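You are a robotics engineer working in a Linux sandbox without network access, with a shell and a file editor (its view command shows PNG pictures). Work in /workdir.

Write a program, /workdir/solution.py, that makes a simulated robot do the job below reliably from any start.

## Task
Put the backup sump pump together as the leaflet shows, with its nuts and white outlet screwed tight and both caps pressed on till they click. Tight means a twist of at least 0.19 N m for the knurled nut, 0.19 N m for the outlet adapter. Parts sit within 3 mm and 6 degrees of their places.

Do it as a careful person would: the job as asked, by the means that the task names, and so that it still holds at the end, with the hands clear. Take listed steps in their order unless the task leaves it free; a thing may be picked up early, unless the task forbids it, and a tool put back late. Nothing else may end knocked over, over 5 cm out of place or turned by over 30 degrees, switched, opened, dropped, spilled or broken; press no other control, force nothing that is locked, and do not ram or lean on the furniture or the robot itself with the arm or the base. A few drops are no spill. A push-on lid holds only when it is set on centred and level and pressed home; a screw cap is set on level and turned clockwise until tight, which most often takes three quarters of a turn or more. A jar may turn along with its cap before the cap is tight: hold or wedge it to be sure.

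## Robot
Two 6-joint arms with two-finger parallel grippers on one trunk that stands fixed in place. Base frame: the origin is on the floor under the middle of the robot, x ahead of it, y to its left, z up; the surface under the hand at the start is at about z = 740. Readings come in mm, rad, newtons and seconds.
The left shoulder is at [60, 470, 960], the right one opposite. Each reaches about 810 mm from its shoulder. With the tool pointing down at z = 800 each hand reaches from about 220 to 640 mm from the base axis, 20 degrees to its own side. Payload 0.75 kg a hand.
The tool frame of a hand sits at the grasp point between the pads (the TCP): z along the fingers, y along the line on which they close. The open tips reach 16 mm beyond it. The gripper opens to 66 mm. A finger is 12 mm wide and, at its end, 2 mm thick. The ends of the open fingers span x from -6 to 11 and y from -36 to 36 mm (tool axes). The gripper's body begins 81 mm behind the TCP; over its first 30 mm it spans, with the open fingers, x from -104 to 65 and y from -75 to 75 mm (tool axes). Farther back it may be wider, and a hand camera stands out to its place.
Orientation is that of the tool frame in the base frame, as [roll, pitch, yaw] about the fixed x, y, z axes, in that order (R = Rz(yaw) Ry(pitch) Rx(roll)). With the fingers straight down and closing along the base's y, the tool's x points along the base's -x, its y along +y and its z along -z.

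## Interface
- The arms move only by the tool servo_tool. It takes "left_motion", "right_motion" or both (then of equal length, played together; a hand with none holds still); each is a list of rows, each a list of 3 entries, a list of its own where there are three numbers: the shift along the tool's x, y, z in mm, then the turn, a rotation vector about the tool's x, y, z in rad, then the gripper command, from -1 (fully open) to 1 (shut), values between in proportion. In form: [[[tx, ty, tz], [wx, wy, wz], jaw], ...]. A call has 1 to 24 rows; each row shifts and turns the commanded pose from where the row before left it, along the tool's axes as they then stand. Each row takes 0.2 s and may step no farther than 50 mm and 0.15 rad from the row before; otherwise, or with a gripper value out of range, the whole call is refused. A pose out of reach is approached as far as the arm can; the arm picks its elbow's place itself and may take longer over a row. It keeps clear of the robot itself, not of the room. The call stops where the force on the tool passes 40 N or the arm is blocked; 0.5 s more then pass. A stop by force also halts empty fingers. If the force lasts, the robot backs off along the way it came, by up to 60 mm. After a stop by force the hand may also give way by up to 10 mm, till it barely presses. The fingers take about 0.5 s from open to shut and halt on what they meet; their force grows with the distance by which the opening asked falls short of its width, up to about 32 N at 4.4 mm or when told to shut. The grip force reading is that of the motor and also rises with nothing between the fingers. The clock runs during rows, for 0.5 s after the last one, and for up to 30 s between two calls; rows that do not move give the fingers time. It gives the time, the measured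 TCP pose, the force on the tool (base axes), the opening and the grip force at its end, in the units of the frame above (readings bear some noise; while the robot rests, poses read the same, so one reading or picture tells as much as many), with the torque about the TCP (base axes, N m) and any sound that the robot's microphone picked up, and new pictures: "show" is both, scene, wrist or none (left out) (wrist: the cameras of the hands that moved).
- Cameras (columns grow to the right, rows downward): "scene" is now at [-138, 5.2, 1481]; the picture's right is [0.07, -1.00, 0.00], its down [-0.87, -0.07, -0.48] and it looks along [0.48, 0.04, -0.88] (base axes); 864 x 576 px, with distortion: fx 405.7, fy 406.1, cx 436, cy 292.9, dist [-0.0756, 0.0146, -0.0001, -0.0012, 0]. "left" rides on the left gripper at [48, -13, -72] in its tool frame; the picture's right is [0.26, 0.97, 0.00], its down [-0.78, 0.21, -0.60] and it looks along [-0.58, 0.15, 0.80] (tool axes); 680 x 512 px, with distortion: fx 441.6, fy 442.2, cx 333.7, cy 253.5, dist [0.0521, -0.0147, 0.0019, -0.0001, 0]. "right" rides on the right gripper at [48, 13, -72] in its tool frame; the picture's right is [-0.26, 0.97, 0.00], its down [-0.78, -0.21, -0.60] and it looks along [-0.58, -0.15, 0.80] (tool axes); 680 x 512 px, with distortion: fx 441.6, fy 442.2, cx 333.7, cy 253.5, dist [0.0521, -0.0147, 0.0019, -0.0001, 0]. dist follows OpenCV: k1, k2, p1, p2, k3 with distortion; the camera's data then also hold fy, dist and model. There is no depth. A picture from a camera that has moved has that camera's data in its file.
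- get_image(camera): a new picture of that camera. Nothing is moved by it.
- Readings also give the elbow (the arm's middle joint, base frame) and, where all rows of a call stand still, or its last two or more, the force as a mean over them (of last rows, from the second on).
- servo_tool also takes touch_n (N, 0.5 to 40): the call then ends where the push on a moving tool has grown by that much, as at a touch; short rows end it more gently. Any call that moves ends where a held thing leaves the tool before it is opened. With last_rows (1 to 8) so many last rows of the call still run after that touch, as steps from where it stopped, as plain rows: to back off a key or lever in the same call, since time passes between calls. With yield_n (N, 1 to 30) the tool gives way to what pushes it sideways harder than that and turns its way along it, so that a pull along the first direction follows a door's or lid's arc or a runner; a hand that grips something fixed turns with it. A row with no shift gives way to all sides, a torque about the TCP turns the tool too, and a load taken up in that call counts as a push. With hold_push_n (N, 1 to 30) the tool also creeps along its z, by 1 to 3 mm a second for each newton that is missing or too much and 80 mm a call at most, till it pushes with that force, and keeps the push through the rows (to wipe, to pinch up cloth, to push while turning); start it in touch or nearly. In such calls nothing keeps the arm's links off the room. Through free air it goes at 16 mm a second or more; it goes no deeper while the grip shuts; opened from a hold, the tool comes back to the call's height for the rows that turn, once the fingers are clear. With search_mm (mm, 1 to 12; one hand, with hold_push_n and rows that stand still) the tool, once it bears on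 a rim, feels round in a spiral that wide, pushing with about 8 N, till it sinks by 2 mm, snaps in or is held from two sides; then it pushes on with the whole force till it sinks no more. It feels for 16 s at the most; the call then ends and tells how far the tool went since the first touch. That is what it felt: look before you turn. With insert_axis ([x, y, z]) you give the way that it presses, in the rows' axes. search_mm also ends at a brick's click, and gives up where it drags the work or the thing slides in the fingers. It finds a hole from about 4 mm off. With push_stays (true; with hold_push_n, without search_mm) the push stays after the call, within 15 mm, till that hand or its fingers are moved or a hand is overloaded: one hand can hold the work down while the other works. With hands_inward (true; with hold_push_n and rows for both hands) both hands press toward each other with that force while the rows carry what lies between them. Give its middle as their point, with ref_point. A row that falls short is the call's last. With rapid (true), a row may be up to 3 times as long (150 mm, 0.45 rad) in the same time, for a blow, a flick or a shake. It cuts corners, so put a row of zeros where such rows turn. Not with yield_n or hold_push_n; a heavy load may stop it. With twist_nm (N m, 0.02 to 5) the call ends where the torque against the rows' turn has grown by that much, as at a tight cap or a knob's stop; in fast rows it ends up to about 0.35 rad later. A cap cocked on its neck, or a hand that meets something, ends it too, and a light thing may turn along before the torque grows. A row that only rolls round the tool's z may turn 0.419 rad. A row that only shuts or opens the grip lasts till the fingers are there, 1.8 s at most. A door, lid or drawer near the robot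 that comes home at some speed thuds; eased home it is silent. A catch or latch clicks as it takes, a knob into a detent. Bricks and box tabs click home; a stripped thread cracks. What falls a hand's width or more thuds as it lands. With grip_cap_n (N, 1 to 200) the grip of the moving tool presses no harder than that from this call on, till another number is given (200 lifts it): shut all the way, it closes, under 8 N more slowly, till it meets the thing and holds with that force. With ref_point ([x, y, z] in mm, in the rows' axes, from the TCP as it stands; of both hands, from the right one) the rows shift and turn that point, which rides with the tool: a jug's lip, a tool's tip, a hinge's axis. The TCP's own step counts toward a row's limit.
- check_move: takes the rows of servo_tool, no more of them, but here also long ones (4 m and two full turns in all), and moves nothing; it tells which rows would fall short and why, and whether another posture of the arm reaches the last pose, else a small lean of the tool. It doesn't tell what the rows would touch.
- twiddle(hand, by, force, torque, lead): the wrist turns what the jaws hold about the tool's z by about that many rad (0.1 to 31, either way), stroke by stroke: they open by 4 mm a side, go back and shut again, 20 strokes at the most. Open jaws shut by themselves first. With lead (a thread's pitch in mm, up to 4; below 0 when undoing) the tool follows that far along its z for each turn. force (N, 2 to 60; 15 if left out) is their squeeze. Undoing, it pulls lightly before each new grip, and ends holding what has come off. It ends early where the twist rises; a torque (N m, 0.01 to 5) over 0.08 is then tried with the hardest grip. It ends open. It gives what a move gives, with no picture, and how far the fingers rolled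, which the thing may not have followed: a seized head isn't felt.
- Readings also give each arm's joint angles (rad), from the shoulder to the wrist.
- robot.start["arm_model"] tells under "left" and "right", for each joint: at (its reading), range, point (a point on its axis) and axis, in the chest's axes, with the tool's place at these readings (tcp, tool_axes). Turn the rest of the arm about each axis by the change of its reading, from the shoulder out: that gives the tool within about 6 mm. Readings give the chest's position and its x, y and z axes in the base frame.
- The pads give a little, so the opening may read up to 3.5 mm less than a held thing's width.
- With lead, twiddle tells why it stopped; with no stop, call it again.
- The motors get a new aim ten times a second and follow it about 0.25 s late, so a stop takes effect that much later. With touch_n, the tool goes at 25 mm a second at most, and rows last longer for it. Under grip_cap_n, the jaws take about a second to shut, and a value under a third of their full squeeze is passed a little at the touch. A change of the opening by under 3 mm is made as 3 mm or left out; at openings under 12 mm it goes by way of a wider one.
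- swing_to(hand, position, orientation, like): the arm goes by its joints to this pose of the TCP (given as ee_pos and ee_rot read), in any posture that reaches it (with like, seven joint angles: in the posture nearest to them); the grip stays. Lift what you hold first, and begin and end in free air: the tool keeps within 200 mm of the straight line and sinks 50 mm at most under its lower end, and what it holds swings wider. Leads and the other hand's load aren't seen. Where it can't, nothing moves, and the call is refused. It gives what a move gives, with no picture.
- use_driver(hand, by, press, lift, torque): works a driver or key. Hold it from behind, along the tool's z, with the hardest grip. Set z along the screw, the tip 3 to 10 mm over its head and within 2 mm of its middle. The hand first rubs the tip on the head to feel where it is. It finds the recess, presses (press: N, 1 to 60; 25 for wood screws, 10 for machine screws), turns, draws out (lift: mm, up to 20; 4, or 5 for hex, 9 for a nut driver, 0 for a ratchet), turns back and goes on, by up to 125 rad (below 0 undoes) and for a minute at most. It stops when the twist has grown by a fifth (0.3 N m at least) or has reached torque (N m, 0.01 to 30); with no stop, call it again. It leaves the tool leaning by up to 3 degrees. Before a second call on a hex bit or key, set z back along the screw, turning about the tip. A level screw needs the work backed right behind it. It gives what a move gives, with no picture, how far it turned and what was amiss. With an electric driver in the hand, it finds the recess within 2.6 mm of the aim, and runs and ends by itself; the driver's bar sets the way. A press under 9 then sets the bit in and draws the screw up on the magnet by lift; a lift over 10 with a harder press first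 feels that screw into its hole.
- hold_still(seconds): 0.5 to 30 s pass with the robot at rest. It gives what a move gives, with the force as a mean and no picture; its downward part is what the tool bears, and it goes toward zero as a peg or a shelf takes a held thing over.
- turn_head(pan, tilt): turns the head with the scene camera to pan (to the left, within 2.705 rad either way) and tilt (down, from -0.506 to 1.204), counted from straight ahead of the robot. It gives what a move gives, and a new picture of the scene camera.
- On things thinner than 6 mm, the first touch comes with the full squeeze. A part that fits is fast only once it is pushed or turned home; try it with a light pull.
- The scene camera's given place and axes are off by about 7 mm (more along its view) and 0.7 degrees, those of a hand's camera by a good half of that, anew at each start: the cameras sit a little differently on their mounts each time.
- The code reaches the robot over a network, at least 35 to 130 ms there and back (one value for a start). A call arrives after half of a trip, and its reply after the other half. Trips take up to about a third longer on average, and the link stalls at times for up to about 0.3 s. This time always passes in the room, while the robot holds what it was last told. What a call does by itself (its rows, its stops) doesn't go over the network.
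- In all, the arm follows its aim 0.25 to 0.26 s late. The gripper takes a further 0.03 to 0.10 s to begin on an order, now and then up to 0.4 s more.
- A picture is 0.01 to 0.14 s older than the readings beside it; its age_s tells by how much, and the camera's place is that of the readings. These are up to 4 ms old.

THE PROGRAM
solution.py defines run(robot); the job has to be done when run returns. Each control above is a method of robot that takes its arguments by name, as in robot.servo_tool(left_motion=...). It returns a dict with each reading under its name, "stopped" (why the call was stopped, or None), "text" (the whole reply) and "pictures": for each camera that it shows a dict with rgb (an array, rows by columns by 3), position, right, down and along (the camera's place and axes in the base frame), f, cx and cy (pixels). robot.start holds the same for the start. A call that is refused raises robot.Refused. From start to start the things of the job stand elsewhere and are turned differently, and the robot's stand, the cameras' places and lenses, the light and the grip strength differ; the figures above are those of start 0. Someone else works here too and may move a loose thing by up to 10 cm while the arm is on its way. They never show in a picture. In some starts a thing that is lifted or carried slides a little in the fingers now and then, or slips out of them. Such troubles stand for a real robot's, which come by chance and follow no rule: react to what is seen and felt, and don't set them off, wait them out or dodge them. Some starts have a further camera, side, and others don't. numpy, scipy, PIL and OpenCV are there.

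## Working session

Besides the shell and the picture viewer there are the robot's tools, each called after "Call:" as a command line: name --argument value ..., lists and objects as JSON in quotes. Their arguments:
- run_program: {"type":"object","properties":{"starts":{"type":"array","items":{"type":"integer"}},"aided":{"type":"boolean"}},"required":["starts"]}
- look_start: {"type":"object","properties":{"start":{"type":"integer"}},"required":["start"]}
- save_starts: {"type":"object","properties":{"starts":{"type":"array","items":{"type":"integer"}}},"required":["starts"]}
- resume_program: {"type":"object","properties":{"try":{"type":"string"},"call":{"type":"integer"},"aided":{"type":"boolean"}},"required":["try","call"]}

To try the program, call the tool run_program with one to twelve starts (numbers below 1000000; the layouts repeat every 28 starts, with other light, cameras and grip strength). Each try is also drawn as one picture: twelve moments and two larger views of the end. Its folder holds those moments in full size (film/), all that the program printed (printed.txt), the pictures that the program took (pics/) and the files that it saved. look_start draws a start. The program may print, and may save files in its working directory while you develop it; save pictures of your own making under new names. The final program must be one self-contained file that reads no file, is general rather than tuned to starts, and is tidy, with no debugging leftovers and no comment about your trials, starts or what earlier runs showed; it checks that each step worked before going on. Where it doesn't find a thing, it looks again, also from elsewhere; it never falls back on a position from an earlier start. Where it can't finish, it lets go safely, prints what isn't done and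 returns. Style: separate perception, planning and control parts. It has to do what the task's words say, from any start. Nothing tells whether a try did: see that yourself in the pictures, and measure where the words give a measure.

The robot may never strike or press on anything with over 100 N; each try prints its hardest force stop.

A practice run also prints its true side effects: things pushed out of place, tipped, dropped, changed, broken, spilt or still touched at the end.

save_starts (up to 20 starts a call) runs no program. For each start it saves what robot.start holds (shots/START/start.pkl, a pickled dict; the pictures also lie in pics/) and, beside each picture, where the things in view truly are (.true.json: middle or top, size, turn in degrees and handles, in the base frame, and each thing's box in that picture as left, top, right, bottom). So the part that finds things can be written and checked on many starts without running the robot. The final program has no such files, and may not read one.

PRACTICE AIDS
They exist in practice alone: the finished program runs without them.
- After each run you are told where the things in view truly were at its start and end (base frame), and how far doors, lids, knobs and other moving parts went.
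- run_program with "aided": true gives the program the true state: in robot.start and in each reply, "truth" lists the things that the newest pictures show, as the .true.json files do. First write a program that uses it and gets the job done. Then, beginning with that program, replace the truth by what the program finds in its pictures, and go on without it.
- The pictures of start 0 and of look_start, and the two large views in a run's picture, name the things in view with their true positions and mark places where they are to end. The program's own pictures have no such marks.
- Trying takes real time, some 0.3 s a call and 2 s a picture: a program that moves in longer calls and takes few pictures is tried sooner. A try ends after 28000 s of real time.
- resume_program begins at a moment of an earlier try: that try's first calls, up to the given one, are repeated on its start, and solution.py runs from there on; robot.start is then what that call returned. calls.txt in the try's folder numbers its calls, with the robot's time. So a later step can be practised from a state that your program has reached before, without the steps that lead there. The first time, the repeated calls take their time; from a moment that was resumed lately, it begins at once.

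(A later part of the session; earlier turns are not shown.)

```bash
cd /workdir/dev; cat src/70_skills.py
```

```text
# ======================================================================================
# Control: looking and handling
# ======================================================================================

class Setback(Exception):
    """A step did not go as planned. The place, if one is given, has to be looked at anew."""

    def __init__(self, message, place=None):
        super().__init__(message)
        self.place = place


class DeadEnd(Exception):
    """The job can't go on."""


class Scout:
    """Moves the hands about and keeps the world's estimate true to their pictures."""

    def __init__(self, robot):
        self.world = World(['housing', 'rack'] + [seat.name for seat in SEATS])
        self.housing, self.arms = self.world['housing'], self.world.arms
        self.rig, self.bench = Rig(robot, self.world), Bench()

    def space(self, *but, other=None):
        return Space(self.world, self.bench, but, other=other)

    def held(self, hand):
        return next((thing for thing in self.world.known() if thing.carrier is self.arms[hand]), None)

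    def travel(self, hand, tool, show=False):
        arm, thing = self.arms[hand], self.held(hand)
        if self.rig.drives[hand].adrift:
            self.rig.anchor(hand)
        spheres = hand_spheres(hand, max(arm.width, self.rig.drives[hand].opening))
        if thing:
            spheres = np.vstack([spheres, part_spheres(thing.shape, thing.local)])
        path = plan_path(self.space(other=OTHER[hand]), arm, within_reach(arm, tool), spheres)
        if not self.rig.follow(hand, path, still=2 * show, show=show):
            raise Setback(f'the {hand} arm was stopped on its way', arm.tool()[:3, 3])

    def rise(self, hand, height, **options):
        return self.rig.glide(hand, lift(height) @ self.arms[hand].tool(), **options)

    def park(self, hand):
        place = np.array([250, 370 * SIDE[hand], 1040])
        if norm(self.arms[hand].tool()[:3, 3] - place) > 40:
            self.travel(hand, shift(place) @ pointing(bearing(place - SHOULDER[hand]), 0))

    def make_way(self, hand):
        self.park(OTHER[hand])

    def settle(self, hand, goal, point, tolerance):
        """Nudge the tool till a point that rides on it is where the goal has it."""
        for _ in range(3):
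            miss = spot(self.arms[hand].tool(), point) - spot(goal, point)
            note('  settle', miss)
            if norm(miss * (1, 1, 0.4)) < tolerance:
                break
            self.rig.glide(hand, goal)

    def look(self, hand, *wanted):
        """Refine the estimate by a new picture. Returns the wanted things that it does not bear out."""
        picture = self.world.develop(hand, self.rig.picture(hand))
        mark(self, hand, picture)
        seen = self.world.observe(hand, picture, wanted)
        unseen = [thing for thing in wanted if thing not in seen and not self.world.regain(hand, picture, thing)]
        snap(self, hand, picture, seen, [thing for thing in wanted if thing not in seen and thing not in unseen])
        return unseen

    def expect(self, hand, *wanted):
        for thing in self.look(hand, *wanted):
            raise Setback(f'the {thing.name} is not seen where it should be', thing.place)

    def study(self, hand, picture, least=0.0):
        """Go over a picture for what has gone from its place and for what is still to be found."""
        world = self.world
        mark(self, hand, picture)
        seen = world.observe(hand, world.develop(hand, picture))
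        for thing in world.known():
            if thing.misses >= 2 and not (thing.fixed or thing.in_hand or world.regain(hand, picture, thing)):
                note('lost', thing.name)
                world.lose(thing)
        seen.update(find_missing(world, hand, picture, least))
        if world['motor'] in seen and world['motor'].carrier is None:
            turn_motor_by_pins(world, hand, picture, world['motor'])
        snap(self, hand, picture, seen)

    def survey(self):
        """Learn how the cameras sit and how the arms err, and find the bench top and all the parts."""
        shots = []
        for hand in SIDE:
            self.rig.anchor(hand)
            self.park(hand)
        for hand, arm in self.arms.items():
            pictures = []
            for (x, y), *way in FIRST_VIEWS:
                self.travel(hand, viewing(hand, np.array([x, y * SIDE[hand], TABLE]), *way), show=True)
                pictures.append(self.rig.picture(hand))
                shots.append((hand, arm.joints, pictures[-1]))
            arm.mount, arm.window = fit_mount(hand, pictures[:4]), pictures[-1]
            self.park(hand)
        for least in (15, 0):
            for hand, joints, picture in shots:
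                self.world.moved(hand, joints, OPEN)
                self.study(hand, picture, least)
                if not least:
                    self.bench.add(self.world, hand, picture)
        self.rig.read(self.rig.reply)
        self.bench.update(self.world)
        self.search(least=3)
        self.world['rack'].fixed = True

    def search(self, near=None, least=0):
        """Look from new places, at least that often, till all things are found."""
        last = None
        for count in range(24):
            missing = [thing.name for thing in self.world.things if thing.local is None]
            if not missing and count >= least:
                return
            interest = self.bench.interest(near)
            views = {hand: best_view(self.space(), hand, arm.window, interest) for hand, arm in self.arms.items()
                     if not self.held(hand)}
            last = hand = max(views, key=lambda hand: views[hand][0] * (1.4 if hand == last else 1))
            note('search', missing, hand, views[hand][0], views[hand][1][:3, 3])
            self.make_way(hand)
            self.rig.drives[hand].opening = OPEN
            self.travel(hand, views[hand][1], show=True)
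            picture = self.rig.picture(hand)
            self.study(hand, picture)
            self.bench.add(self.world, hand, picture)
            self.bench.update(self.world)
        raise DeadEnd('not found: ' + ', '.join(missing))


class Handler(Scout):
    """Picks parts up, sets them down, passes them from hand to hand, and drags the housing."""

    def reach_for(self, hand, thing, hold):
        """Bring the open fingers round a part along their own line, looking on the way."""
        above = thing.shape.height - spot(hold, PAD_TIP)[2]
        above = min(above, 28) if thing.name == 'housing' else above
        self.rig.drives[hand].opening = GRIPS[thing.name].opening
        self.travel(hand, thing.pose @ hold @ lift(-above - 45), show=True)
        for back, step in ((above + 8, 12), (0, 7)):
            self.expect(hand, thing)
            if not back:
                self.settle(hand, thing.pose @ hold @ lift(-above - 8), PAD_TIP, 2.5)
            if not self.rig.glide(hand, thing.pose @ hold @ lift(-back), step, still=1, show=True):
                raise Setback(f'the fingers met something on their way to the {thing.name}', thing.place)
        self.look(hand, thing)
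        self.settle(hand, thing.pose @ hold, PAD_TIP, 1.3)

    def pinch(self, hand, thing):
        grip = GRIPS[thing.name]
        self.rig.play(hand, opening=0)
        note('  shut', thing.name, self.arms[hand].width, self.rig.reply[hand + '_finger_force'])
        if not grip.fits(self.arms[hand].width):
            self.rig.play(hand, opening=grip.opening)
            raise Setback(f'the fingers did not get the {thing.name}', thing.place)

    def take(self, hand, thing, hold):
        """Shut the fingers on a part, which they centre between them."""
        self.reach_for(hand, thing, hold)
        self.pinch(hand, thing)
        tool = self.arms[hand].tool()
        aside = (inverse(tool) @ thing.pose @ hold)[1, 3]
        self.world.put(thing, shift(-aside * tool[:3, 1]) @ thing.pose, spread_of(0.1, 0.1, 0.002, 0.02), self.arms[hand])
        self.world.let_slide(thing, SLIDING)

    def check_hold(self, hand, thing, *others):
        """Look at a held part, which may have slid in the fingers or out of them."""
        if not GRIPS[thing.name].fits(self.arms[hand].width):
            raise Setback(f'the {thing.name} is not in the hand', thing.place)
        self.world.let_slide(thing)
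        for unseen in self.look(hand, thing, *others):
            if unseen is thing or unseen.misses:
                raise Setback(f'the {unseen.name} is not seen where it should be', unseen.place)

    def take_weight(self, hand, thing):
        """Let the arm bear a heavy part, after sliding it nearer if the shoulder could not lift it from where it stands."""
        arm, drive, mass = self.arms[hand], self.rig.drives[hand], GRIPS[thing.name].mass
        offset = plan_slide(self.space(), arm, thing)
        goal = shift(offset) @ arm.tool()
        drive.bear(mass / 2)
        for _ in range(4):
            note('  slide', offset, 'torque', shoulder_torque(arm.joints, mass), 'left', goal[:3, 3] - arm.tool()[:3, 3])
            if norm((goal - arm.tool())[:2, 3]) < 12:
                break
            self.rig.glide(hand, goal, 6, free=False, still=1)
        drive.bear(mass)

    def pick(self, hand, thing, hold):
        self.make_way(hand)
        self.take(hand, thing, hold)
        if GRIPS[thing.name].mass:
            self.take_weight(hand, thing)
        self.rise(hand, 40, step=10, still=1, show=True)
        self.check_hold(hand, thing)
        note('  in hand', to_twist(thing.local @ hold) * (1, 1, 1, 57, 57, 57))

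    def let_go(self, hand, thing, pose, covariance, carrier=None):
        """Open the fingers, take the part as left at a pose, and rise to look at it."""
        above = thing.shape.height - spot(inverse(thing.local), PAD_TIP)[2]
        self.rig.play(hand, opening=GRIPS[thing.name].width + 9)
        self.rig.drives[hand].bear(0.0)
        self.world.put(thing, pose, covariance, carrier)
        self.rise(hand, above + 12, still=1, show=True)
        self.expect(hand, thing)

    def set_down(self, hand, thing, site):
        spin = best_spin(self.space(), hand, thing, site, 40)
        if spin is None:
            raise Setback(f'the {thing.name} cannot be set down as it is held')
        self.travel(hand, site @ lift(35) @ spin @ inverse(thing.local), show=True)
        self.world.let_slide(thing)
        self.look(hand, thing)
        self.rig.glide(hand, site @ lift(-1.5) @ spin @ inverse(thing.local), 6, free=False)
        pose = shift((*thing.place[:2], TABLE)) @ turn(Z, bearing(thing.pose[:3, 0]))
        self.let_go(hand, thing, pose, spread_of(2.0, 0.3, 0.003, 0.03))

    def shift_part(self, thing, leg):
        self.pick(leg.hand, thing, leg.hold)
        self.set_down(leg.hand, thing, leg.site)

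    def hand_over(self, giver, thing, to_go):
        """Pass a part to the other hand in the air."""
        taker = OTHER[giver]
        cost, pose, hold = plan_meeting(self.space(), thing, giver, inverse(thing.local), to_go)
        note('  meeting', cost, pose is not None and (pose[:3, 3], np.degrees(tilt_of(pose)), np.degrees(np.pi - tilt_of(hold))))
        if np.isinf(cost):
            raise Setback(f'the {thing.name} cannot be passed on as it is held')
        self.make_way(giver)
        self.travel(giver, pose @ inverse(thing.local), show=True)
        self.check_hold(giver, thing)
        self.take(taker, thing, hold)
        self.rig.play(giver, opening=GRIPS[thing.name].width + 12)
        self.rig.glide(giver, self.arms[giver].tool() @ lift(-65))
        self.park(giver)
        self.check_hold(taker, thing)
        note('  in hand', to_twist(thing.local @ hold) * (1, 1, 1, 57, 57, 57))

    def tug(self, hand, direction):
        """Draw the pinched housing a little way, by the wrist and the waist alone: the other joints' friction would stop the call."""
        rig, arm, drive = self.rig, self.arms[hand], self.rig.drives[hand]
        joints, start = arm.joints, spot(arm.tool(), PAD_TIP)
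        motion, used, stroke = tip_motion(joints), [0, 3, 4, 5], np.zeros(6)
        demands = np.array([motion[0], motion[1], motion[5], heading(joints[0]) @ motion[3:]])
        stroke[used] = np.linalg.solve(demands[:, used], np.r_[40 * direction[:2], 0, 0])
        force = np.where(stroke == 0, *[drive.bias_for(joints, pull * direction + 9 * UP) for pull in (4, 9)])
        rig.play(hand, [drive.at_ease(joints) + gone * stroke + share * force
                        for gone, share in ((0, 0.4), (0, 0.8), (0.2, 1), (0.4, 1), (0.6, 1), (0.8, 1), (1, 1))], still=1)
        rig.ease(hand)
        gone = (spot(arm.tool(), PAD_TIP) - start) * (1, 1, 0)
        rig.play(hand, opening=GRIPS['housing'].opening, show=True)
        self.world.put(self.housing, shift(gone) @ self.housing.pose, spread_of(5, 0.3, 0.003, 0.08))
        self.expect(hand, self.housing)
        note('  tug', hand, np.degrees(bearing(direction)), 'gone', gone, 'now', self.housing.place, np.degrees(bearing(self.housing.pose[:3, 0])))

    def draw_near(self):
        """Drag the housing to where the hands can work on it, moving aside the parts that are in its way."""
        at_wall, hold, stuck = None, None, []
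        for _ in range(30):
            tugs, blockers = plan_drag(self.world, self.bench, stuck)
            note('drag plan', [(hand[0], int(np.degrees(bearing(direction)))) for hand, direction, _ in tugs], [thing.name for thing in blockers])
            hand, direction, _ = tugs[0] if tugs and not blockers else (None,) * 3
            last, hold = hold, hand and plan_tug(self.space(), hand, direction, hold if hand == at_wall else None)
            if at_wall and (hand != at_wall or hold is None or norm(spot(hold, PAD_TIP) - spot(last, PAD_TIP)) > 25
                            or hold[:3, 1] @ last[:3, 1] < 0.9):
                self.rise(at_wall, 45)
                at_wall = None
            if blockers:
                leg = plan_clearing(self.world, self.bench, blockers[0], tugs)
                if np.isinf(leg.cost):
                    stuck.append(blockers[0])
                else:
                    self.shift_part(blockers[0], leg)
                continue
            if hold is None:
                return
            if at_wall:
                self.rig.glide(hand, self.housing.pose @ hold, 7, still=1)
            else:
                self.make_way(hand)
                self.reach_for(hand, self.housing, hold)
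            at_wall = hand
            self.pinch(hand, self.housing)
            self.tug(hand, direction)
        raise Setback('the housing does not come within reach')
```

```bash
cd /workdir/dev; cat src/80_job.py
```

```text
# ======================================================================================
# Control: putting the pump together
# ======================================================================================

SNUG_TWIST, TIGHT_TWIST, SURE_TWIST = 0.15, 0.215, 0.29
FINE_TURN, SHORT_TURN = 0.12, 0.42
FEELING = np.vstack([np.zeros((2, 2)), 2.0 * heading(np.radians([0, 180, 120, 300, 240, 60]))[:, :2]])


class Fitter(Handler):
    """Seats the parts, screws them tight and presses them on."""

    def site(self, seat):
        return self.world[seat.base].pose @ shift(seat.place)

    def offset(self, thing, seat):
        """Where a part's foot is, seen from its seat."""
        return spot(inverse(self.site(seat)), thing.place)

    def fetch(self, thing, seat):
        """Get a part into a hand that can bring it to its seat. Returns that hand."""
        leg = None
        self.empty_hands(but=thing)
        for _ in range(8):
            space, goal, rise = self.space(), self.site(seat) @ lift(seat.release), seat.entry + 25 - seat.release
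            if not thing.in_hand:
                leg = plan_route(space, thing, goal, rise)
                hindrance = leg.cost > 21 and find_hindrance(self.world, self.bench, thing, goal, rise, leg.cost)
                if hindrance:
                    self.remove(hindrance, thing)
                elif np.isinf(leg.cost):
                    raise Setback(f'no way is found to bring the {thing.name} to its place', thing.place)
                else:
                    self.pick(leg.hand, thing, leg.hold)
                continue
            hand = thing.carrier.hand
            if leg and leg.to == 'bench':
                self.set_down(hand, thing, leg.site)
            elif (not leg or leg.to == 'goal') and best_spin(space, hand, thing, goal, rise) is not None:
                return hand
            elif thing.name in IN_RACK or leg and leg.to == 'hand':
                self.hand_over(hand, thing, delivery_costs(space, thing, goal, rise))
            else:
                self.set_aside(hand, thing)
            leg = None
        raise Setback(f'the {thing.name} does not get nearer to its place')

    def remove(self, hindrance, thing):
        """Move a part that keeps the fingers from another. The rod goes into the rack's other hole."""
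        if hindrance.name == 'rod':
            return self.insert(self.fetch(hindrance, SPARE_HOLE), hindrance, SPARE_HOLE)
        reserved = [(SHAPES['motor'], thing.pose)]
        leg = plan_removal(self.world, self.bench, hindrance, reserved, np.argmin(reach_to(hindrance.place)))
        if np.isinf(leg.cost):
            raise Setback(f'the {hindrance.name} cannot be taken away from the {thing.name}', thing.place)
        self.shift_part(hindrance, leg)

    def empty_hands(self, but=None):
        """Put away what the hands still hold after a setback."""
        for hand in SIDE:
            thing = self.held(hand)
            if thing and thing is not but:
                self.set_aside(hand, thing)

    def set_aside(self, hand, thing):
        """Put a held part down on the nearest free spot, or back into the rack."""
        space = self.space()
        for hole in rack_holes(self.world, thing):
            if best_spin(space, hand, thing, self.site(hole), hole.entry + 25) is not None:
                return self.insert(hand, thing, hole)
        for site in free_spots(space, thing, lambda points: norm(points - thing.place), 20):
            site = site @ turn(Z, bearing(thing.pose[:3, 0]))
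            if best_spin(space, hand, thing, site, 40) is not None:
                return self.set_down(hand, thing, site)
        raise Setback(f'there is no room to put the {thing.name} down')

    def holding_at(self, thing, seat, spin, height, aside=(0.0, 0.0)):
        """The tool pose that has a held part this high over its seat."""
        return self.site(seat) @ shift((*aside, height)) @ spin @ inverse(thing.local)

    def lower(self, hand, thing, seat, tool, step):
        """Move a held part down against whatever it meets. Returns how high over its seat it is then seen."""
        self.rig.glide(hand, tool, step, free=False, still=1, show=True)
        self.world.let_slide(thing)
        self.check_hold(hand, thing)
        note('  lowered', self.offset(thing, seat), 'tilt', np.degrees(tilt_of(thing.pose)), self.rig.reply[hand + '_ft_force'])
        tell(self, thing.name, seat.base)
        return self.offset(thing, seat)[2]

    def insert(self, hand, thing, seat):
        """Bring a held part down into its seat, trying a little to each side if it meets a rim, and leave it there."""
        spin = best_spin(self.space(), hand, thing, self.site(seat) @ lift(seat.release), seat.entry + 25 - seat.release)
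        goal, depth = partial(self.holding_at, thing, seat, spin), max(seat.entry - 9, seat.release - 2)
        self.make_way(hand)
        self.travel(hand, goal(seat.entry + 35), show=True)
        self.check_hold(hand, thing, self.world[seat.base].with_carriers()[-1])
        thing.haunt = (self.world[seat.base], seat.place)
        for aside in FEELING:
            for height in (14, 4):
                self.rig.glide(hand, goal(seat.entry + height, aside), 8, still=1, show=True)
                self.check_hold(hand, thing)
                note('  at', self.offset(thing, seat), 'tilt', np.degrees(tilt_of(thing.pose)), aside)
            self.settle(hand, goal(seat.entry + 3, aside), thing.local[:3, 3], 0.9)
            height = self.lower(hand, thing, seat, goal(depth, aside), 4)
            if height < max(seat.entry - 3.5, seat.release + 1):
                break
        else:
            raise Setback(f'the {thing.name} does not go in', thing.place)
        if depth > seat.release - 2:
            self.lower(hand, thing, seat, goal(seat.release - 2), 6)
        self.leave(hand, thing, seat, spin)

    def leave(self, hand, thing, seat, spin):
        """Press a held part that has entered its seat home, unless it is to be screwed, and let it go."""
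        base = self.world[seat.base]
        if seat.clicks:
            self.press(hand, 24)
        for force in () if seat.clicks or seat.pitch else (12, 20, 28):
            if self.offset(thing, seat)[2] > seat.release + 1.5:
                self.press(hand, force, show=True)
                self.world.let_slide(thing, SLIDING)
                self.check_hold(hand, thing)
                note('  pressed', force, self.offset(thing, seat))
        height = self.offset(thing, seat)[2]
        height = height if seat.pitch or height > seat.release + 2 else 0
        self.let_go(hand, thing, self.site(seat) @ lift(height) @ spin, spread_of(0.5, 3.0, 0.02, 0.02), base)
        if seat.pitch and abs(self.offset(thing, seat)[2] - seat.release) < 2:
            self.world.put(thing, self.site(seat) @ lift(seat.release), spread_of(0.3, 0.05, 0.01, 0.02), base)
        note('  rests', self.offset(thing, seat), 'tilt', np.degrees(tilt_of(thing.pose)))
        tell(self, thing.name, seat.base)

    def press(self, hand, most, show=False):
        """Push down harder and harder, till something clicks or the force is the most that is given."""
        rig, arm, drive = self.rig, self.arms[hand], self.rig.drives[hand]
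        clicks, bias = rig.clicks, drive.bias_for(arm.joints, -UP)
        aim = arm.joints - drive.lag(arm.joints, np.clip(bias * drive.STIFFNESS * 10, -1, 1))
        for force in np.linspace(0, most, 1 + most // 4)[1:]:
            done = rig.play(hand, [aim + bias * push for push in (force - 2, force)], still=1)
            note('  press', force, 'F', rig.reply[hand + '_ft_force'], 'tip', spot(arm.tool(), PAD_TIP), 'w', arm.width, 'clicks', rig.clicks - clicks)
            if not done or rig.clicks > clicks:
                break
        rig.ease(hand, show=show)

    def press_again(self, thing, seat):
        """Take a new hold on a part that sits too high on its seat, and press it down without lifting it."""
        leg = plan_leg(self.space(), thing, delivery_costs(self.space(thing), thing, self.site(seat), 40))
        if np.isinf(leg.cost):
            raise Setback(f'the fingers have no room to press on the {thing.name}')
        spin = turn(Z, bearing((inverse(self.site(seat)) @ thing.pose)[:3, 0]))
        self.make_way(leg.hand)
        self.take(leg.hand, thing, leg.hold)
        self.lower(leg.hand, thing, seat, self.holding_at(thing, seat, spin, -2), 4)
        self.leave(leg.hand, thing, seat, spin)

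    def push_home(self, thing):
        """Press a part that sits on its seat down with the shut fingertips."""
        hand, hold = plan_push(self.space(thing), thing)
        if hand is None:
            raise Setback(f'the fingers have no room to press on the {thing.name}')
        self.make_way(hand)
        self.rig.drives[hand].opening = 30
        self.travel(hand, lift(35) @ thing.pose @ hold, show=True)
        self.expect(hand, thing)
        self.rig.glide(hand, lift(10) @ thing.pose @ hold, 8, still=1, show=True)
        self.expect(hand, thing)
        self.rig.play(hand, opening=0)
        self.settle(hand, lift(6) @ thing.pose @ hold, PAD_TIP, 1.0)
        self.rig.glide(hand, lift(-1) @ thing.pose @ hold, 3, free=False)
        self.press(hand, 48)
        self.rise(hand, 10)
        self.world.loosen(thing, spread_of(0.2, 3.0, 0.01, 0.01))
        self.rise(hand, 20, opening=30, still=1, show=True)
        self.expect(hand, thing)

    def run_down(self, thing, seat):
        """Turn a part down its thread stroke by stroke, in short turns near the end, till it resists."""
        turner = Turner(self, thing, seat)
        for count in range(60):
            near = turner.height() < 0.35 + 0.45 * seat.pitch
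            twist = turner.stroke(turner.sweep, SHORT_TURN if near else turner.sweep, SNUG_TWIST)
            turner.go_back(look=twist > SNUG_TWIST or count % 4 == 3)
            if near and twist > SNUG_TWIST:
                return self.rise(turner.hand, 35)
        raise Setback(f'the {thing.name} does not screw down', thing.place)

    def tighten(self, thing, seat):
        """Turn a part that has been run down, in fine steps, till it withstands the twist that makes it tight."""
        turner = Turner(self, thing, seat)
        for wanted in np.maximum(SURE_TWIST - 0.015 * np.arange(10), TIGHT_TWIST):
            twist = turner.stroke(min(turner.sweep, 6 * FINE_TURN), FINE_TURN, wanted)
            turner.go_back(look=True)
            if twist > wanted:
                return self.rise(turner.hand, 35)
        raise Setback(f'the {thing.name} does not get tight')


class Turner:
    """A hand that has been brought round a screw part, to turn it in strokes."""

    def __init__(self, fitter, thing, seat):
        self.fitter, self.rig, self.thing, self.seat, self.grip = fitter, fitter.rig, thing, seat, GRIPS[thing.name]
        _, self.hand, holds = plan_stroke(fitter.space(thing), thing.name, fitter.site(seat) @ lift(2))
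        if self.hand is None:
            raise Setback(f'the fingers have no room to turn the {thing.name}')
        note('  strokes', self.hand, len(holds), np.degrees(np.pi - tilt_of(holds[0])))
        self.arm, self.hold, self.sweep = fitter.arms[self.hand], holds[0], STROKE_STEP * (len(holds) - 1)
        self.top_speed = 0.42 if tilt_of(self.hold) > 3.1 else 0.2
        fitter.make_way(self.hand)
        self.rig.drives[self.hand].opening = self.grip.width + 8
        fitter.travel(self.hand, lift(30) @ self.tool(0.0), show=True)
        fitter.expect(self.hand, thing)
        self.rig.glide(self.hand, self.tool(0.0), 6, still=1, show=True)
        fitter.expect(self.hand, thing)

    def height(self):
        return np.clip(self.fitter.offset(self.thing, self.seat)[2], 0, self.seat.entry)

    def tool(self, angles):
        return self.fitter.site(self.seat) @ lift(self.height()) @ turn(Z, -angles) @ self.hold

    def angle(self):
        """How far along the stroke the hand is."""
        return self.sweep / 2 - wrap(bearing((inverse(self.tool(self.sweep / 2) @ inverse(self.hold)) @ self.arm.tool() @ inverse(self.hold))[:3, 0]))

    def turn_to(self, end, step, **options):
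        start, step = self.angle(), min(step, self.top_speed)
        path = self.arm.readings_for(self.tool(np.linspace(start, end, int(np.ceil(abs(end - start) / step)) + 1)))[0]
        return self.rig.follow(self.hand, path, rapid=step > 0.145, **options)

    def twist(self):
        """The twist in N m with which the part resists."""
        return self.rig.reply[self.hand + '_moment'] @ link_frames(self.arm.joints)[6][:3, :3] @ self.hold[2, :3]

    def stroke(self, length, piece, limit):
        """Shut the fingers and turn them clockwise piece by piece, till the twist passes a limit. Returns the last twist."""
        thing, start = self.thing, self.height()
        for count, end in enumerate(np.linspace(0, length, int(np.ceil(length / piece)) + 1)[1:]):
            done = self.turn_to(end, 0.14 if piece <= SHORT_TURN else self.top_speed, free=False, opening=None if count else 0)
            note('  stroke', 'h', start, 'angle', np.degrees(self.angle()), 'w', self.arm.width, 'twist', self.twist(), 'lag %.2f' % (10.4 * (self.rig.drives[self.hand].aim - self.arm.joints)[5]), 'F', self.rig.reply[self.hand + '_ft_force'], 'off', spot(inverse(self.fitter.site(self.seat)) @ self.arm.tool(), (1.5, 0, 16 - self.grip.depth)))
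            if not done or not self.grip.fits(self.arm.width):
                thing.local = lift(min(0, 0.5 - start)) @ thing.local
                raise Setback(f'the fingers lost the {thing.name} while turning it')
            if self.twist() > limit:
                break
        drop = np.clip(self.seat.pitch * self.angle() / (2 * np.pi), 0, start)
        thing.local = lift(-drop) @ thing.local
        self.fitter.world.loosen(thing, spread_of(0.02, 0.02, 0.002, 0))
        return self.twist()

    def go_back(self, look):
        self.turn_to(0.0, self.top_speed, opening=self.grip.width + 8, show=look)
        if look:
            self.fitter.expect(self.hand, self.thing)
            tell(self.fitter, self.thing.name, 'motor')


class Job(Fitter):
    """Goes through the leaflet step by step, and picks up again after a setback."""

    def __init__(self, robot):
        super().__init__(robot)
        self.parts, self.clicks_before = {}, {}

    def part_for(self, index):
        """The part for a seat: of like parts, the one that is easiest to bring there."""
        if index not in self.parts:
            seat, space = SEATS[index], self.space()
            spare = [thing for thing in self.world.things if thing.name == seat.name and thing not in self.parts.values()]
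            goal, rise = self.site(seat) @ lift(seat.release), seat.entry + 25 - seat.release
            self.parts[index] = spare[0] if len(spare) == 1 else min(spare, key=lambda thing: plan_route(space, thing, goal, rise).cost)
        return self.parts[index]

    def is_on(self, thing, seat):
        """Whether a part has gone into or onto its seat, if not all the way."""
        offset = self.offset(thing, seat)
        deep = offset[2] < (seat.release + 3 if seat.pitch else max(seat.entry - 3, seat.release + 3))
        return thing.carrier is self.world[seat.base] and norm(offset[:2]) < 2.5 and deep

    def is_home(self, thing, seat):
        return self.is_on(thing, seat) and (seat.pitch > 0 or self.offset(thing, seat)[2] < 2.5)

    def fit(self, index):
        seat, thing = SEATS[index], self.part_for(index)
        note('=====', seat.name)
        clicks = self.clicks_before.setdefault(index, self.rig.clicks)
        if not self.is_on(thing, seat):
            self.insert(self.fetch(thing, seat), thing, seat)
        if not self.is_on(thing, seat):
            raise Setback(f'the {thing.name} is not on its seat', thing.place)
        if seat.clicks and (self.rig.clicks == clicks or not self.is_home(thing, seat)):
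            self.push_home(thing)
        elif not self.is_home(thing, seat):
            self.press_again(thing, seat)
        if not self.is_home(thing, seat):
            raise Setback(f'the {thing.name} is not home', thing.place)
        if seat.pitch:
            self.run_down(thing, seat)
        thing.fixed = True

    def fasten(self, index):
        note('===== tighten', SEATS[index].name, index)
        self.tighten(self.parts[index], SEATS[index])

    def back_off(self):
        """Find out what the hands hold, and get them clear."""
        for hand, arm in self.arms.items():
            thing, drive = self.held(hand), self.rig.drives[hand]
            if thing and not GRIPS[thing.name].fits(arm.width):
                self.world.lose(thing)
            if not self.held(hand):
                drive.bear(0.0)
                if drive.opening == 0:
                    self.rig.play(hand, opening=arm.width + 10)
            if arm.tool()[2, 3] < TABLE + 220:
                self.rise(hand, 60)

    def review(self, place=None):
        """Look anew at a place, or else at that of a loose part that has not shown lately, and find what is missing."""
        doubtful = [thing.place for thing in self.world.known() if thing.loose and thing.misses >= 2]
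        for place in doubtful[:1] if place is None else [place]:
            self.bench.searched[:] = 0
            self.search(np.r_[place[:2], TABLE], least=2)
        self.search()

    def persist(self, step, *arguments):
        """Do a step, starting it anew after each setback."""
        setback = None
        for _ in range(6):
            try:
                if setback:
                    self.back_off()
                if step != self.survey:
                    self.review(setback and setback.place)
                return step(*arguments)
            except Setback as newest:
                note('SETBACK', newest)
                setback = newest
        raise DeadEnd(str(setback))

    def make_room(self):
        self.empty_hands()
        self.draw_near()

    def steps(self):
        """The steps of the job. Like screw parts are all run down first, and then tightened in two rounds."""
        steps = [(self.make_room,)]
        for name, group in itertools.groupby(range(len(SEATS)), lambda index: SEATS[index].name):
            group = list(group)
            steps += [(self.fit, index) for index in group]
            if SEATS[group[0]].pitch:
                steps += [(self.fasten, index) for index in group[::-1] * min(len(group), 2)]
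        return steps

    def withdraw(self):
        """Put down what is held and take the hands out of the way."""
        self.back_off()
        try:
            self.empty_hands()
        except Setback as setback:
            print(f'Could not put a part down: {setback}.')
        for hand in SIDE:
            self.park(hand)

    def assemble(self):
        steps = [(self.survey,)] + self.steps()
        try:
            while steps:
                self.persist(*steps[0])
                steps.pop(0)
        except DeadEnd as reason:
            left = dict.fromkeys(f'{step.__name__} the {SEATS[index[0]].name}' for step, *index in steps if index)
            print(f'Stopped: {reason}. Not done: {", ".join(left)}.')
        self.withdraw()


def run(robot):
    Job(robot).assemble()
```

```bash
cd /workdir/dev; cat src/40_world.py
```

```text
# ======================================================================================
# Perception: one estimate of the arms' errors and of where all things are
# ======================================================================================

class ArmModel:
    """How an arm's true pose differs from its readings."""
    OFFSETS, SAG, BASE, WOBBLE, MOUNT = (slice(6 * i, 6 * i + 6) for i in range(5))
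    SPREADS = np.r_[np.radians([1.5, 1.5, 2, 3, 2.5, 2]), np.radians([0, 0.08, 0.12, 0.5, 0.5, 0]),
                    [3.0] * 3, [0.008] * 3, [0.8] * 3, [0.004] * 3, [0.25] * 3, [0.002] * 3]

    def __init__(self, hand, slot):
        self.hand, self.slot = hand, slot
        self.errors = np.zeros(len(self.SPREADS))
        self.mount = nominal_mount(hand)
        self.joints, self.width = None, OPEN
        self.bench_tone, self.window = None, None

    def base(self):
        return shift(SHOULDER[self.hand]) @ from_twist(self.errors[self.BASE])

    def bend(self, joints):
        return self.errors[self.OFFSETS] + self.errors[self.SAG] * gravity_torques(joints)

    def frames(self, joints):
        frames = [self.base() @ frame for frame in link_frames(joints + self.bend(joints))]
        return frames[:6] + [frames[6] @ from_twist(self.errors[self.WOBBLE])]

    def tool(self, joints=None):
        return self.frames(self.joints if joints is None else joints)[6]

    def camera_on_tool(self):
        return self.mount @ from_twist(self.errors[self.MOUNT])

    def camera(self):
        return self.tool() @ self.camera_on_tool()

    def readings_for(self, tool):
        """Joint readings at which the tool truly has this pose, and how far the elbow is then bent."""
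        true = joints_for(inverse(self.base()) @ tool @ inverse(from_twist(self.errors[self.WOBBLE])))
        joints = true - self.bend(true - self.errors[self.OFFSETS])
        return joints, np.minimum(true[..., 2], joints[..., 2]) - ELBOW_STRAIGHT

    def locate(self, size):
        """The tool's pose, and its twist in the base frame for each of the estimate's errors."""
        frames = self.frames(self.joints)
        axes = np.array([adjoint(frame)[:, 3 + axis] for frame, axis in zip(frames, JOINT_AXES)]).T
        jacobian = np.zeros((6, size))
        jacobian[:, self.slot] = np.hstack([axes, axes * gravity_torques(self.joints), adjoint(self.base()),
                                            adjoint(frames[6]), np.zeros((6, 6))])
        return frames[6], jacobian

    def correct(self, change):
        self.errors += change[self.slot]


class Thing:
    """A part or a piece of furniture. Its pose is given in the frame of what carries it, if anything does."""

    def __init__(self, name, slot):
        self.name, self.shape, self.slot = name, SHAPES[name], slot
        self.carrier, self.local = None, None
        self.misses, self.fixed, self.haunt = 0, False, None

    @property
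    def known(self):
        return self.local is not None and (self.carrier is None or self.in_hand or self.carrier.known)

    @property
    def pose(self):
        if self.carrier is None:
            return self.local
        return (self.carrier.tool() if self.in_hand else self.carrier.pose) @ self.local

    @property
    def in_hand(self):
        return isinstance(self.carrier, ArmModel)

    @property
    def place(self):
        return self.pose[:3, 3]

    @property
    def loose(self):
        return self.carrier is None and self.name not in ('housing', 'rack')

    def with_carriers(self):
        return [self] + (self.carrier.with_carriers() if isinstance(self.carrier, Thing) else [])

    def locate(self, size):
        base, jacobian = self.carrier.locate(size) if self.carrier else (np.eye(4), np.zeros((6, size)))
        jacobian[:, self.slot] += adjoint(base @ self.local)
        return base @ self.local, jacobian

    def correct(self, change):
        if self.local is not None:
            self.local = self.local @ from_twist(change[self.slot])


def spread_of(across, up, tilt, yaw):
    """Covariance of a pose whose errors are given along and about the level and the upright axes."""
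    return np.diag(np.square([across, across, up, tilt, tilt, yaw]))


def turned(covariance, pose):
    """A covariance given in the axes that hold a pose, in the pose's own axes."""
    axes = np.kron(np.eye(2), pose[:3, :3])
    return axes.T @ covariance @ axes


def matcher(thing):
    return match_edges if thing.name in PLAIN else match_colours


# How far a part may be off, along and about the tool's axes, when it has been gripped or has slid.
SLIDING = (2.0, 0.5, 2.0, 0.02, 0.05, 0.02)


class World:
    """A Kalman filter over the arms' errors and the things' poses, fed by the edges in the pictures."""

    def __init__(self, names):
        count = len(ArmModel.SPREADS)
        self.arms = {hand: ArmModel(hand, slice(i * count, (i + 1) * count)) for i, hand in enumerate(SIDE)}
        self.things = [Thing(name, slice(2 * count + 6 * i, 2 * count + 6 * i + 6)) for i, name in enumerate(names)]
        self.covariance = np.diag(np.r_[ArmModel.SPREADS, ArmModel.SPREADS, np.ones(6 * len(names))] ** 2)
        self.size = len(self.covariance)

    def __getitem__(self, name):
        return next(thing for thing in self.things if thing.name == name)

    def known(self, but=()):
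        return [thing for thing in self.things if thing.known and thing not in but]

    def put(self, thing, pose, covariance, carrier=None):
        """Start a thing's estimate anew at a pose in the base frame, with a covariance in the base frame's axes."""
        base = np.eye(4) if carrier is None else carrier.locate(self.size)[0]
        thing.carrier, thing.local, thing.misses = carrier, inverse(base) @ pose, 0
        self.covariance[thing.slot], self.covariance[:, thing.slot] = 0, 0
        self.loosen(thing, covariance)

    def loosen(self, thing, covariance):
        self.covariance[thing.slot, thing.slot] += turned(covariance, thing.pose)

    def let_slide(self, thing, spreads=(0.3, 0.08, 0.3, 0.003, 0.01, 0.003)):
        """Allow for a held thing's sliding and swivelling between the pads, along and about the tool's axes."""
        motion = adjoint(inverse(thing.local) @ PADS) * spreads
        self.covariance[thing.slot, thing.slot] += motion @ motion.T

    def spin(self, thing, rotation):
        """Take a thing as turned in its own frame."""
        axes = np.eye(self.size)
        axes[thing.slot, thing.slot] = adjoint(inverse(rotation))
        thing.local, self.covariance = thing.local @ rotation, axes @ self.covariance @ axes.T

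    def lose(self, thing):
        thing.carrier = thing.local = None

    def moved(self, hand, joints, width):
        """Take new readings. The part of the error that no model explains changes with the distance gone."""
        arm = self.arms[hand]
        gone = 0 if arm.joints is None else norm((joints - arm.joints) * (1, 1, 1, 0.7, 0.7, 0.4))
        arm.joints, arm.width = joints, width
        if gone > 0.003:
            keep = 0.96 * np.exp(-gone / 0.7)
            index = np.arange(self.size)[arm.slot][arm.WOBBLE]
            arm.errors[arm.WOBBLE] *= keep
            self.covariance[index] *= keep
            self.covariance[:, index] *= keep
            self.covariance[index, index] += (1 - keep ** 2) * arm.SPREADS[arm.WOBBLE] ** 2

    def seen_from(self, hand, thing):
        """A thing's pose in a camera's frame, and that pose's twist for each of the estimate's errors."""
        arm = self.arms[hand]
        tool, motion = arm.locate(self.size)
        camera = tool @ arm.camera_on_tool()
        motion[:, arm.slot][:, arm.MOUNT] = adjoint(camera)
        pose, jacobian = thing.locate(self.size)
        return inverse(camera) @ pose, adjoint(inverse(pose)) @ (jacobian - motion)

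    def scene(self, hand, but=()):
        to_camera = inverse(self.arms[hand].camera())
        return [(thing.shape, to_camera @ thing.pose) for thing in self.known(but)]

    def absorb(self, hand, thing, fit):
        total = np.zeros(self.size)
        for _ in range(3):
            pose, jacobian = self.seen_from(hand, thing)
            link = self.covariance @ jacobian.T
            gain = link @ np.linalg.inv(np.eye(6) + fit.information @ jacobian @ link)
            change = gain @ (fit.information @ (to_twist(inverse(pose) @ fit.pose) + jacobian @ total) + fit.pull) - total
            total += change
            for member in [*self.arms.values(), *self.things]:
                member.correct(change)
        self.covariance -= gain @ fit.information @ link.T
        self.covariance = (self.covariance + self.covariance.T) / 2

    def develop(self, hand, picture):
        """Mask the hands in a picture and take the bench top's colour from it."""
        arm, other = self.arms[hand], self.arms[OTHER[hand]]
        picture.hide_fingers(arm.camera_on_tool(), arm.width)
        if norm(other.tool()[:3, 3] - arm.tool()[:3, 3]) < 250:
            spheres = hand_spheres(other.hand, other.width)
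            picture.hide_balls(carry(inverse(arm.camera()) @ other.tool(), spheres[:, :3]), spheres[:, 3])
        pixels = picture.grid(8).reshape(-1, 2)
        rays, tone = picture.rays(pixels), picture.at(picture.tone, pixels)
        x, y, _ = self.on_plane(hand, rays, TABLE).T
        bare = picture.at(picture.free, pixels) & (cast_scene(self.scene(hand), rays)[1] < 0)
        bare &= (x > 240) & (x < 850) & (y > -460) & (y < 680) & (tone[:, 1] - tone[:, 2] > 0.15) & (tone[:, 0] > 3.9)
        if arm.bench_tone is not None:
            bare &= norm((tone - arm.bench_tone)[:, 1:]) < 0.12
        if bare.mean() > 0.04:
            tone = tone[bare][::3]
            support = (norm((tone[:, None] - tone[::4]) * (0.2, 1, 1)) < 0.05).sum(1)
            arm.bench_tone = np.median(tone[norm((tone - tone[support.argmax()]) * (0.2, 1, 1)) < 0.07], 0)
        picture.bench = np.median(tone, 0) if arm.bench_tone is None else arm.bench_tone
        return picture

    def on_plane(self, hand, rays, height):
        camera = self.arms[hand].camera()
        rays = rays @ camera[:3, :3].T
        return camera[:3, 3] + rays * (height - camera[2, 3]) / np.minimum(rays[:, 2:], -1e-3)

    def shown_area(self, hand, picture, thing):
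        """Roughly how many pixels of a thing the picture should show."""
        hull = carry(inverse(self.arms[hand].camera()) @ thing.pose, thing.shape.hull)
        pixels = picture.project(hull)
        shown = (hull[:, 2] > 20) & picture.at(picture.free, pixels)
        return cv2.contourArea(cv2.convexHull(pixels[shown].astype(np.float32))) * shown.mean() if shown.any() else 0.0

    def measure(self, hand, picture, thing, reach=None):
        """Fit a thing to a picture, searching as far as it may be off; None if too little of it shows."""
        pose, jacobian = self.seen_from(hand, thing)
        prior = jacobian @ self.covariance @ jacobian.T + spread_of(0.05, 0.05, 1e-3, 1e-3)
        others, match = self.scene(hand, [thing]), matcher(thing)
        doubt = reach / 3.5 if reach else twist_for_offset(picture, thing.shape, pose, prior, np.zeros(2))[1]
        cover = match(picture, thing.shape, pose, others, min(3.5 * doubt, 90) if doubt > 1.5 else 0)
        if cover.area < max(60, doubt ** 2):
            return None
        start = twist_for_offset(picture, thing.shape, pose, prior, cover.offset)[0]
        fit = fit_edges(picture, thing.shape, pose, prior, others, start, 3 + 1.5 * doubt)
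        return fit and (fit, match(picture, thing.shape, fit.pose, others))

    def track(self, hand, picture, thing, edges=0.52, both=0.87):
        """Refine the estimate by a thing in a picture. True if it is there, False if not, None if it can't be told.

        Its edges have to agree by so much, and its edges and colours together by so much.
        """
        measured = self.measure(hand, picture, thing)
        if measured is None:
            return None
        fit, cover = measured
        note('       ', thing.name, 'q%.2f c%.2f s%.0f n%d sh%.2f' % (fit.quality, cover.score, fit.surprise, fit.count, cover.share))
        if fit.quality < edges or fit.quality + 0.5 * min(cover.score, 0.7) < both or fit.surprise > 30:
            return False if cover.share > 0.6 and fit.count > 15 else None
        self.absorb(hand, thing, fit)
        return True

    def state(self):
        return (self.covariance.copy(), [arm.errors.copy() for arm in self.arms.values()],
                [thing.local for thing in self.things])

    def restore(self, state):
        self.covariance = state[0].copy()
        for arm, errors in zip(self.arms.values(), state[1]):
            arm.errors = errors.copy()
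        for thing, local in zip(self.things, state[2]):
            thing.local = local

    def slid_poses(self, hand, picture, thing):
        """The poses between the pads in which a held thing best agrees with a picture's colours."""
        to_camera, others = inverse(self.arms[hand].camera()) @ thing.carrier.tool(), self.scene(hand, [thing])
        swivels = PADS @ turn(Y, np.radians(np.arange(-32, 33, 4))) @ inverse(PADS) @ thing.local
        poses = [shift((x, 0, 0)) @ swivel @ lift(z) for swivel in swivels for x in (-4, 0, 4) for z in (-14, -7, 0, 6)]
        covers = [matcher(thing)(picture, thing.shape, to_camera @ pose, others) for pose in poses]
        return [poses[index] for index in np.argsort([-cover.score * min(1, cover.area / 300) for cover in covers])[:4]]

    def regain(self, hand, picture, thing):
        """Look farther round for a thing that may have been pushed or may have slid, and then make do with a fair fit."""
        before, loose = self.state(), thing.carrier is not None or thing.name == 'ring'

        def widen():
            if thing.in_hand:
                self.let_slide(thing, SLIDING)
                yield
                for pose in self.slid_poses(hand, picture, thing):
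                    thing.local = pose
                    self.let_slide(thing, SLIDING)
                    yield
            for size in () if thing.in_hand else (3.0, 9.0):
                self.loosen(thing, spread_of(size, size * loose, 0.025 * size * loose, 0.015 * size))
                yield

        for _ in widen():
            if self.track(hand, picture, thing, 0.66, 0.8 if thing.in_hand else 0.87):
                break
            self.restore(before)
        else:
            if not self.track(hand, picture, thing, 0.42, 0.6 if thing.in_hand else 0.75):
                return False
        thing.misses = 0
        return True

    def observe(self, hand, picture, wanted=None, most=7):
        """Refine the estimate by the wanted things and the largest others in a picture. Returns those that were seen.

        If many then disagree, the thing that was fitted first may have misled, and is tried last instead.
        """
        areas = {thing: self.shown_area(hand, picture, thing) * (0.1 if thing.name in PLAIN else 1) for thing in self.known()}
        order = sorted((thing for thing in areas if areas[thing] > 5), key=areas.get, reverse=True)
        order = [thing for rank, thing in enumerate(order) if wanted is None or rank < most or thing in wanted]
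        before, tries = self.state(), []
        for _ in range(3):
            self.restore(before)
            verdicts = {thing: self.track(hand, picture, thing) for thing in order}
            seen, missed = ([thing for thing in order if verdicts[thing] is value] for value in (True, False))
            tries.append((len(seen) - len(missed), self.state(), seen, missed))
            if not seen or len(missed) < max(2, len(seen) / 2):
                break
            order.append(order.pop(order.index(seen[0])))
        _, state, seen, missed = max(tries, key=lambda attempt: attempt[0])
        self.restore(state)
        seen = {carrier for thing in seen for carrier in thing.with_carriers()}
        for thing in seen.union(missed):
            thing.misses = 0 if thing in seen else thing.misses + 1
        return seen
```

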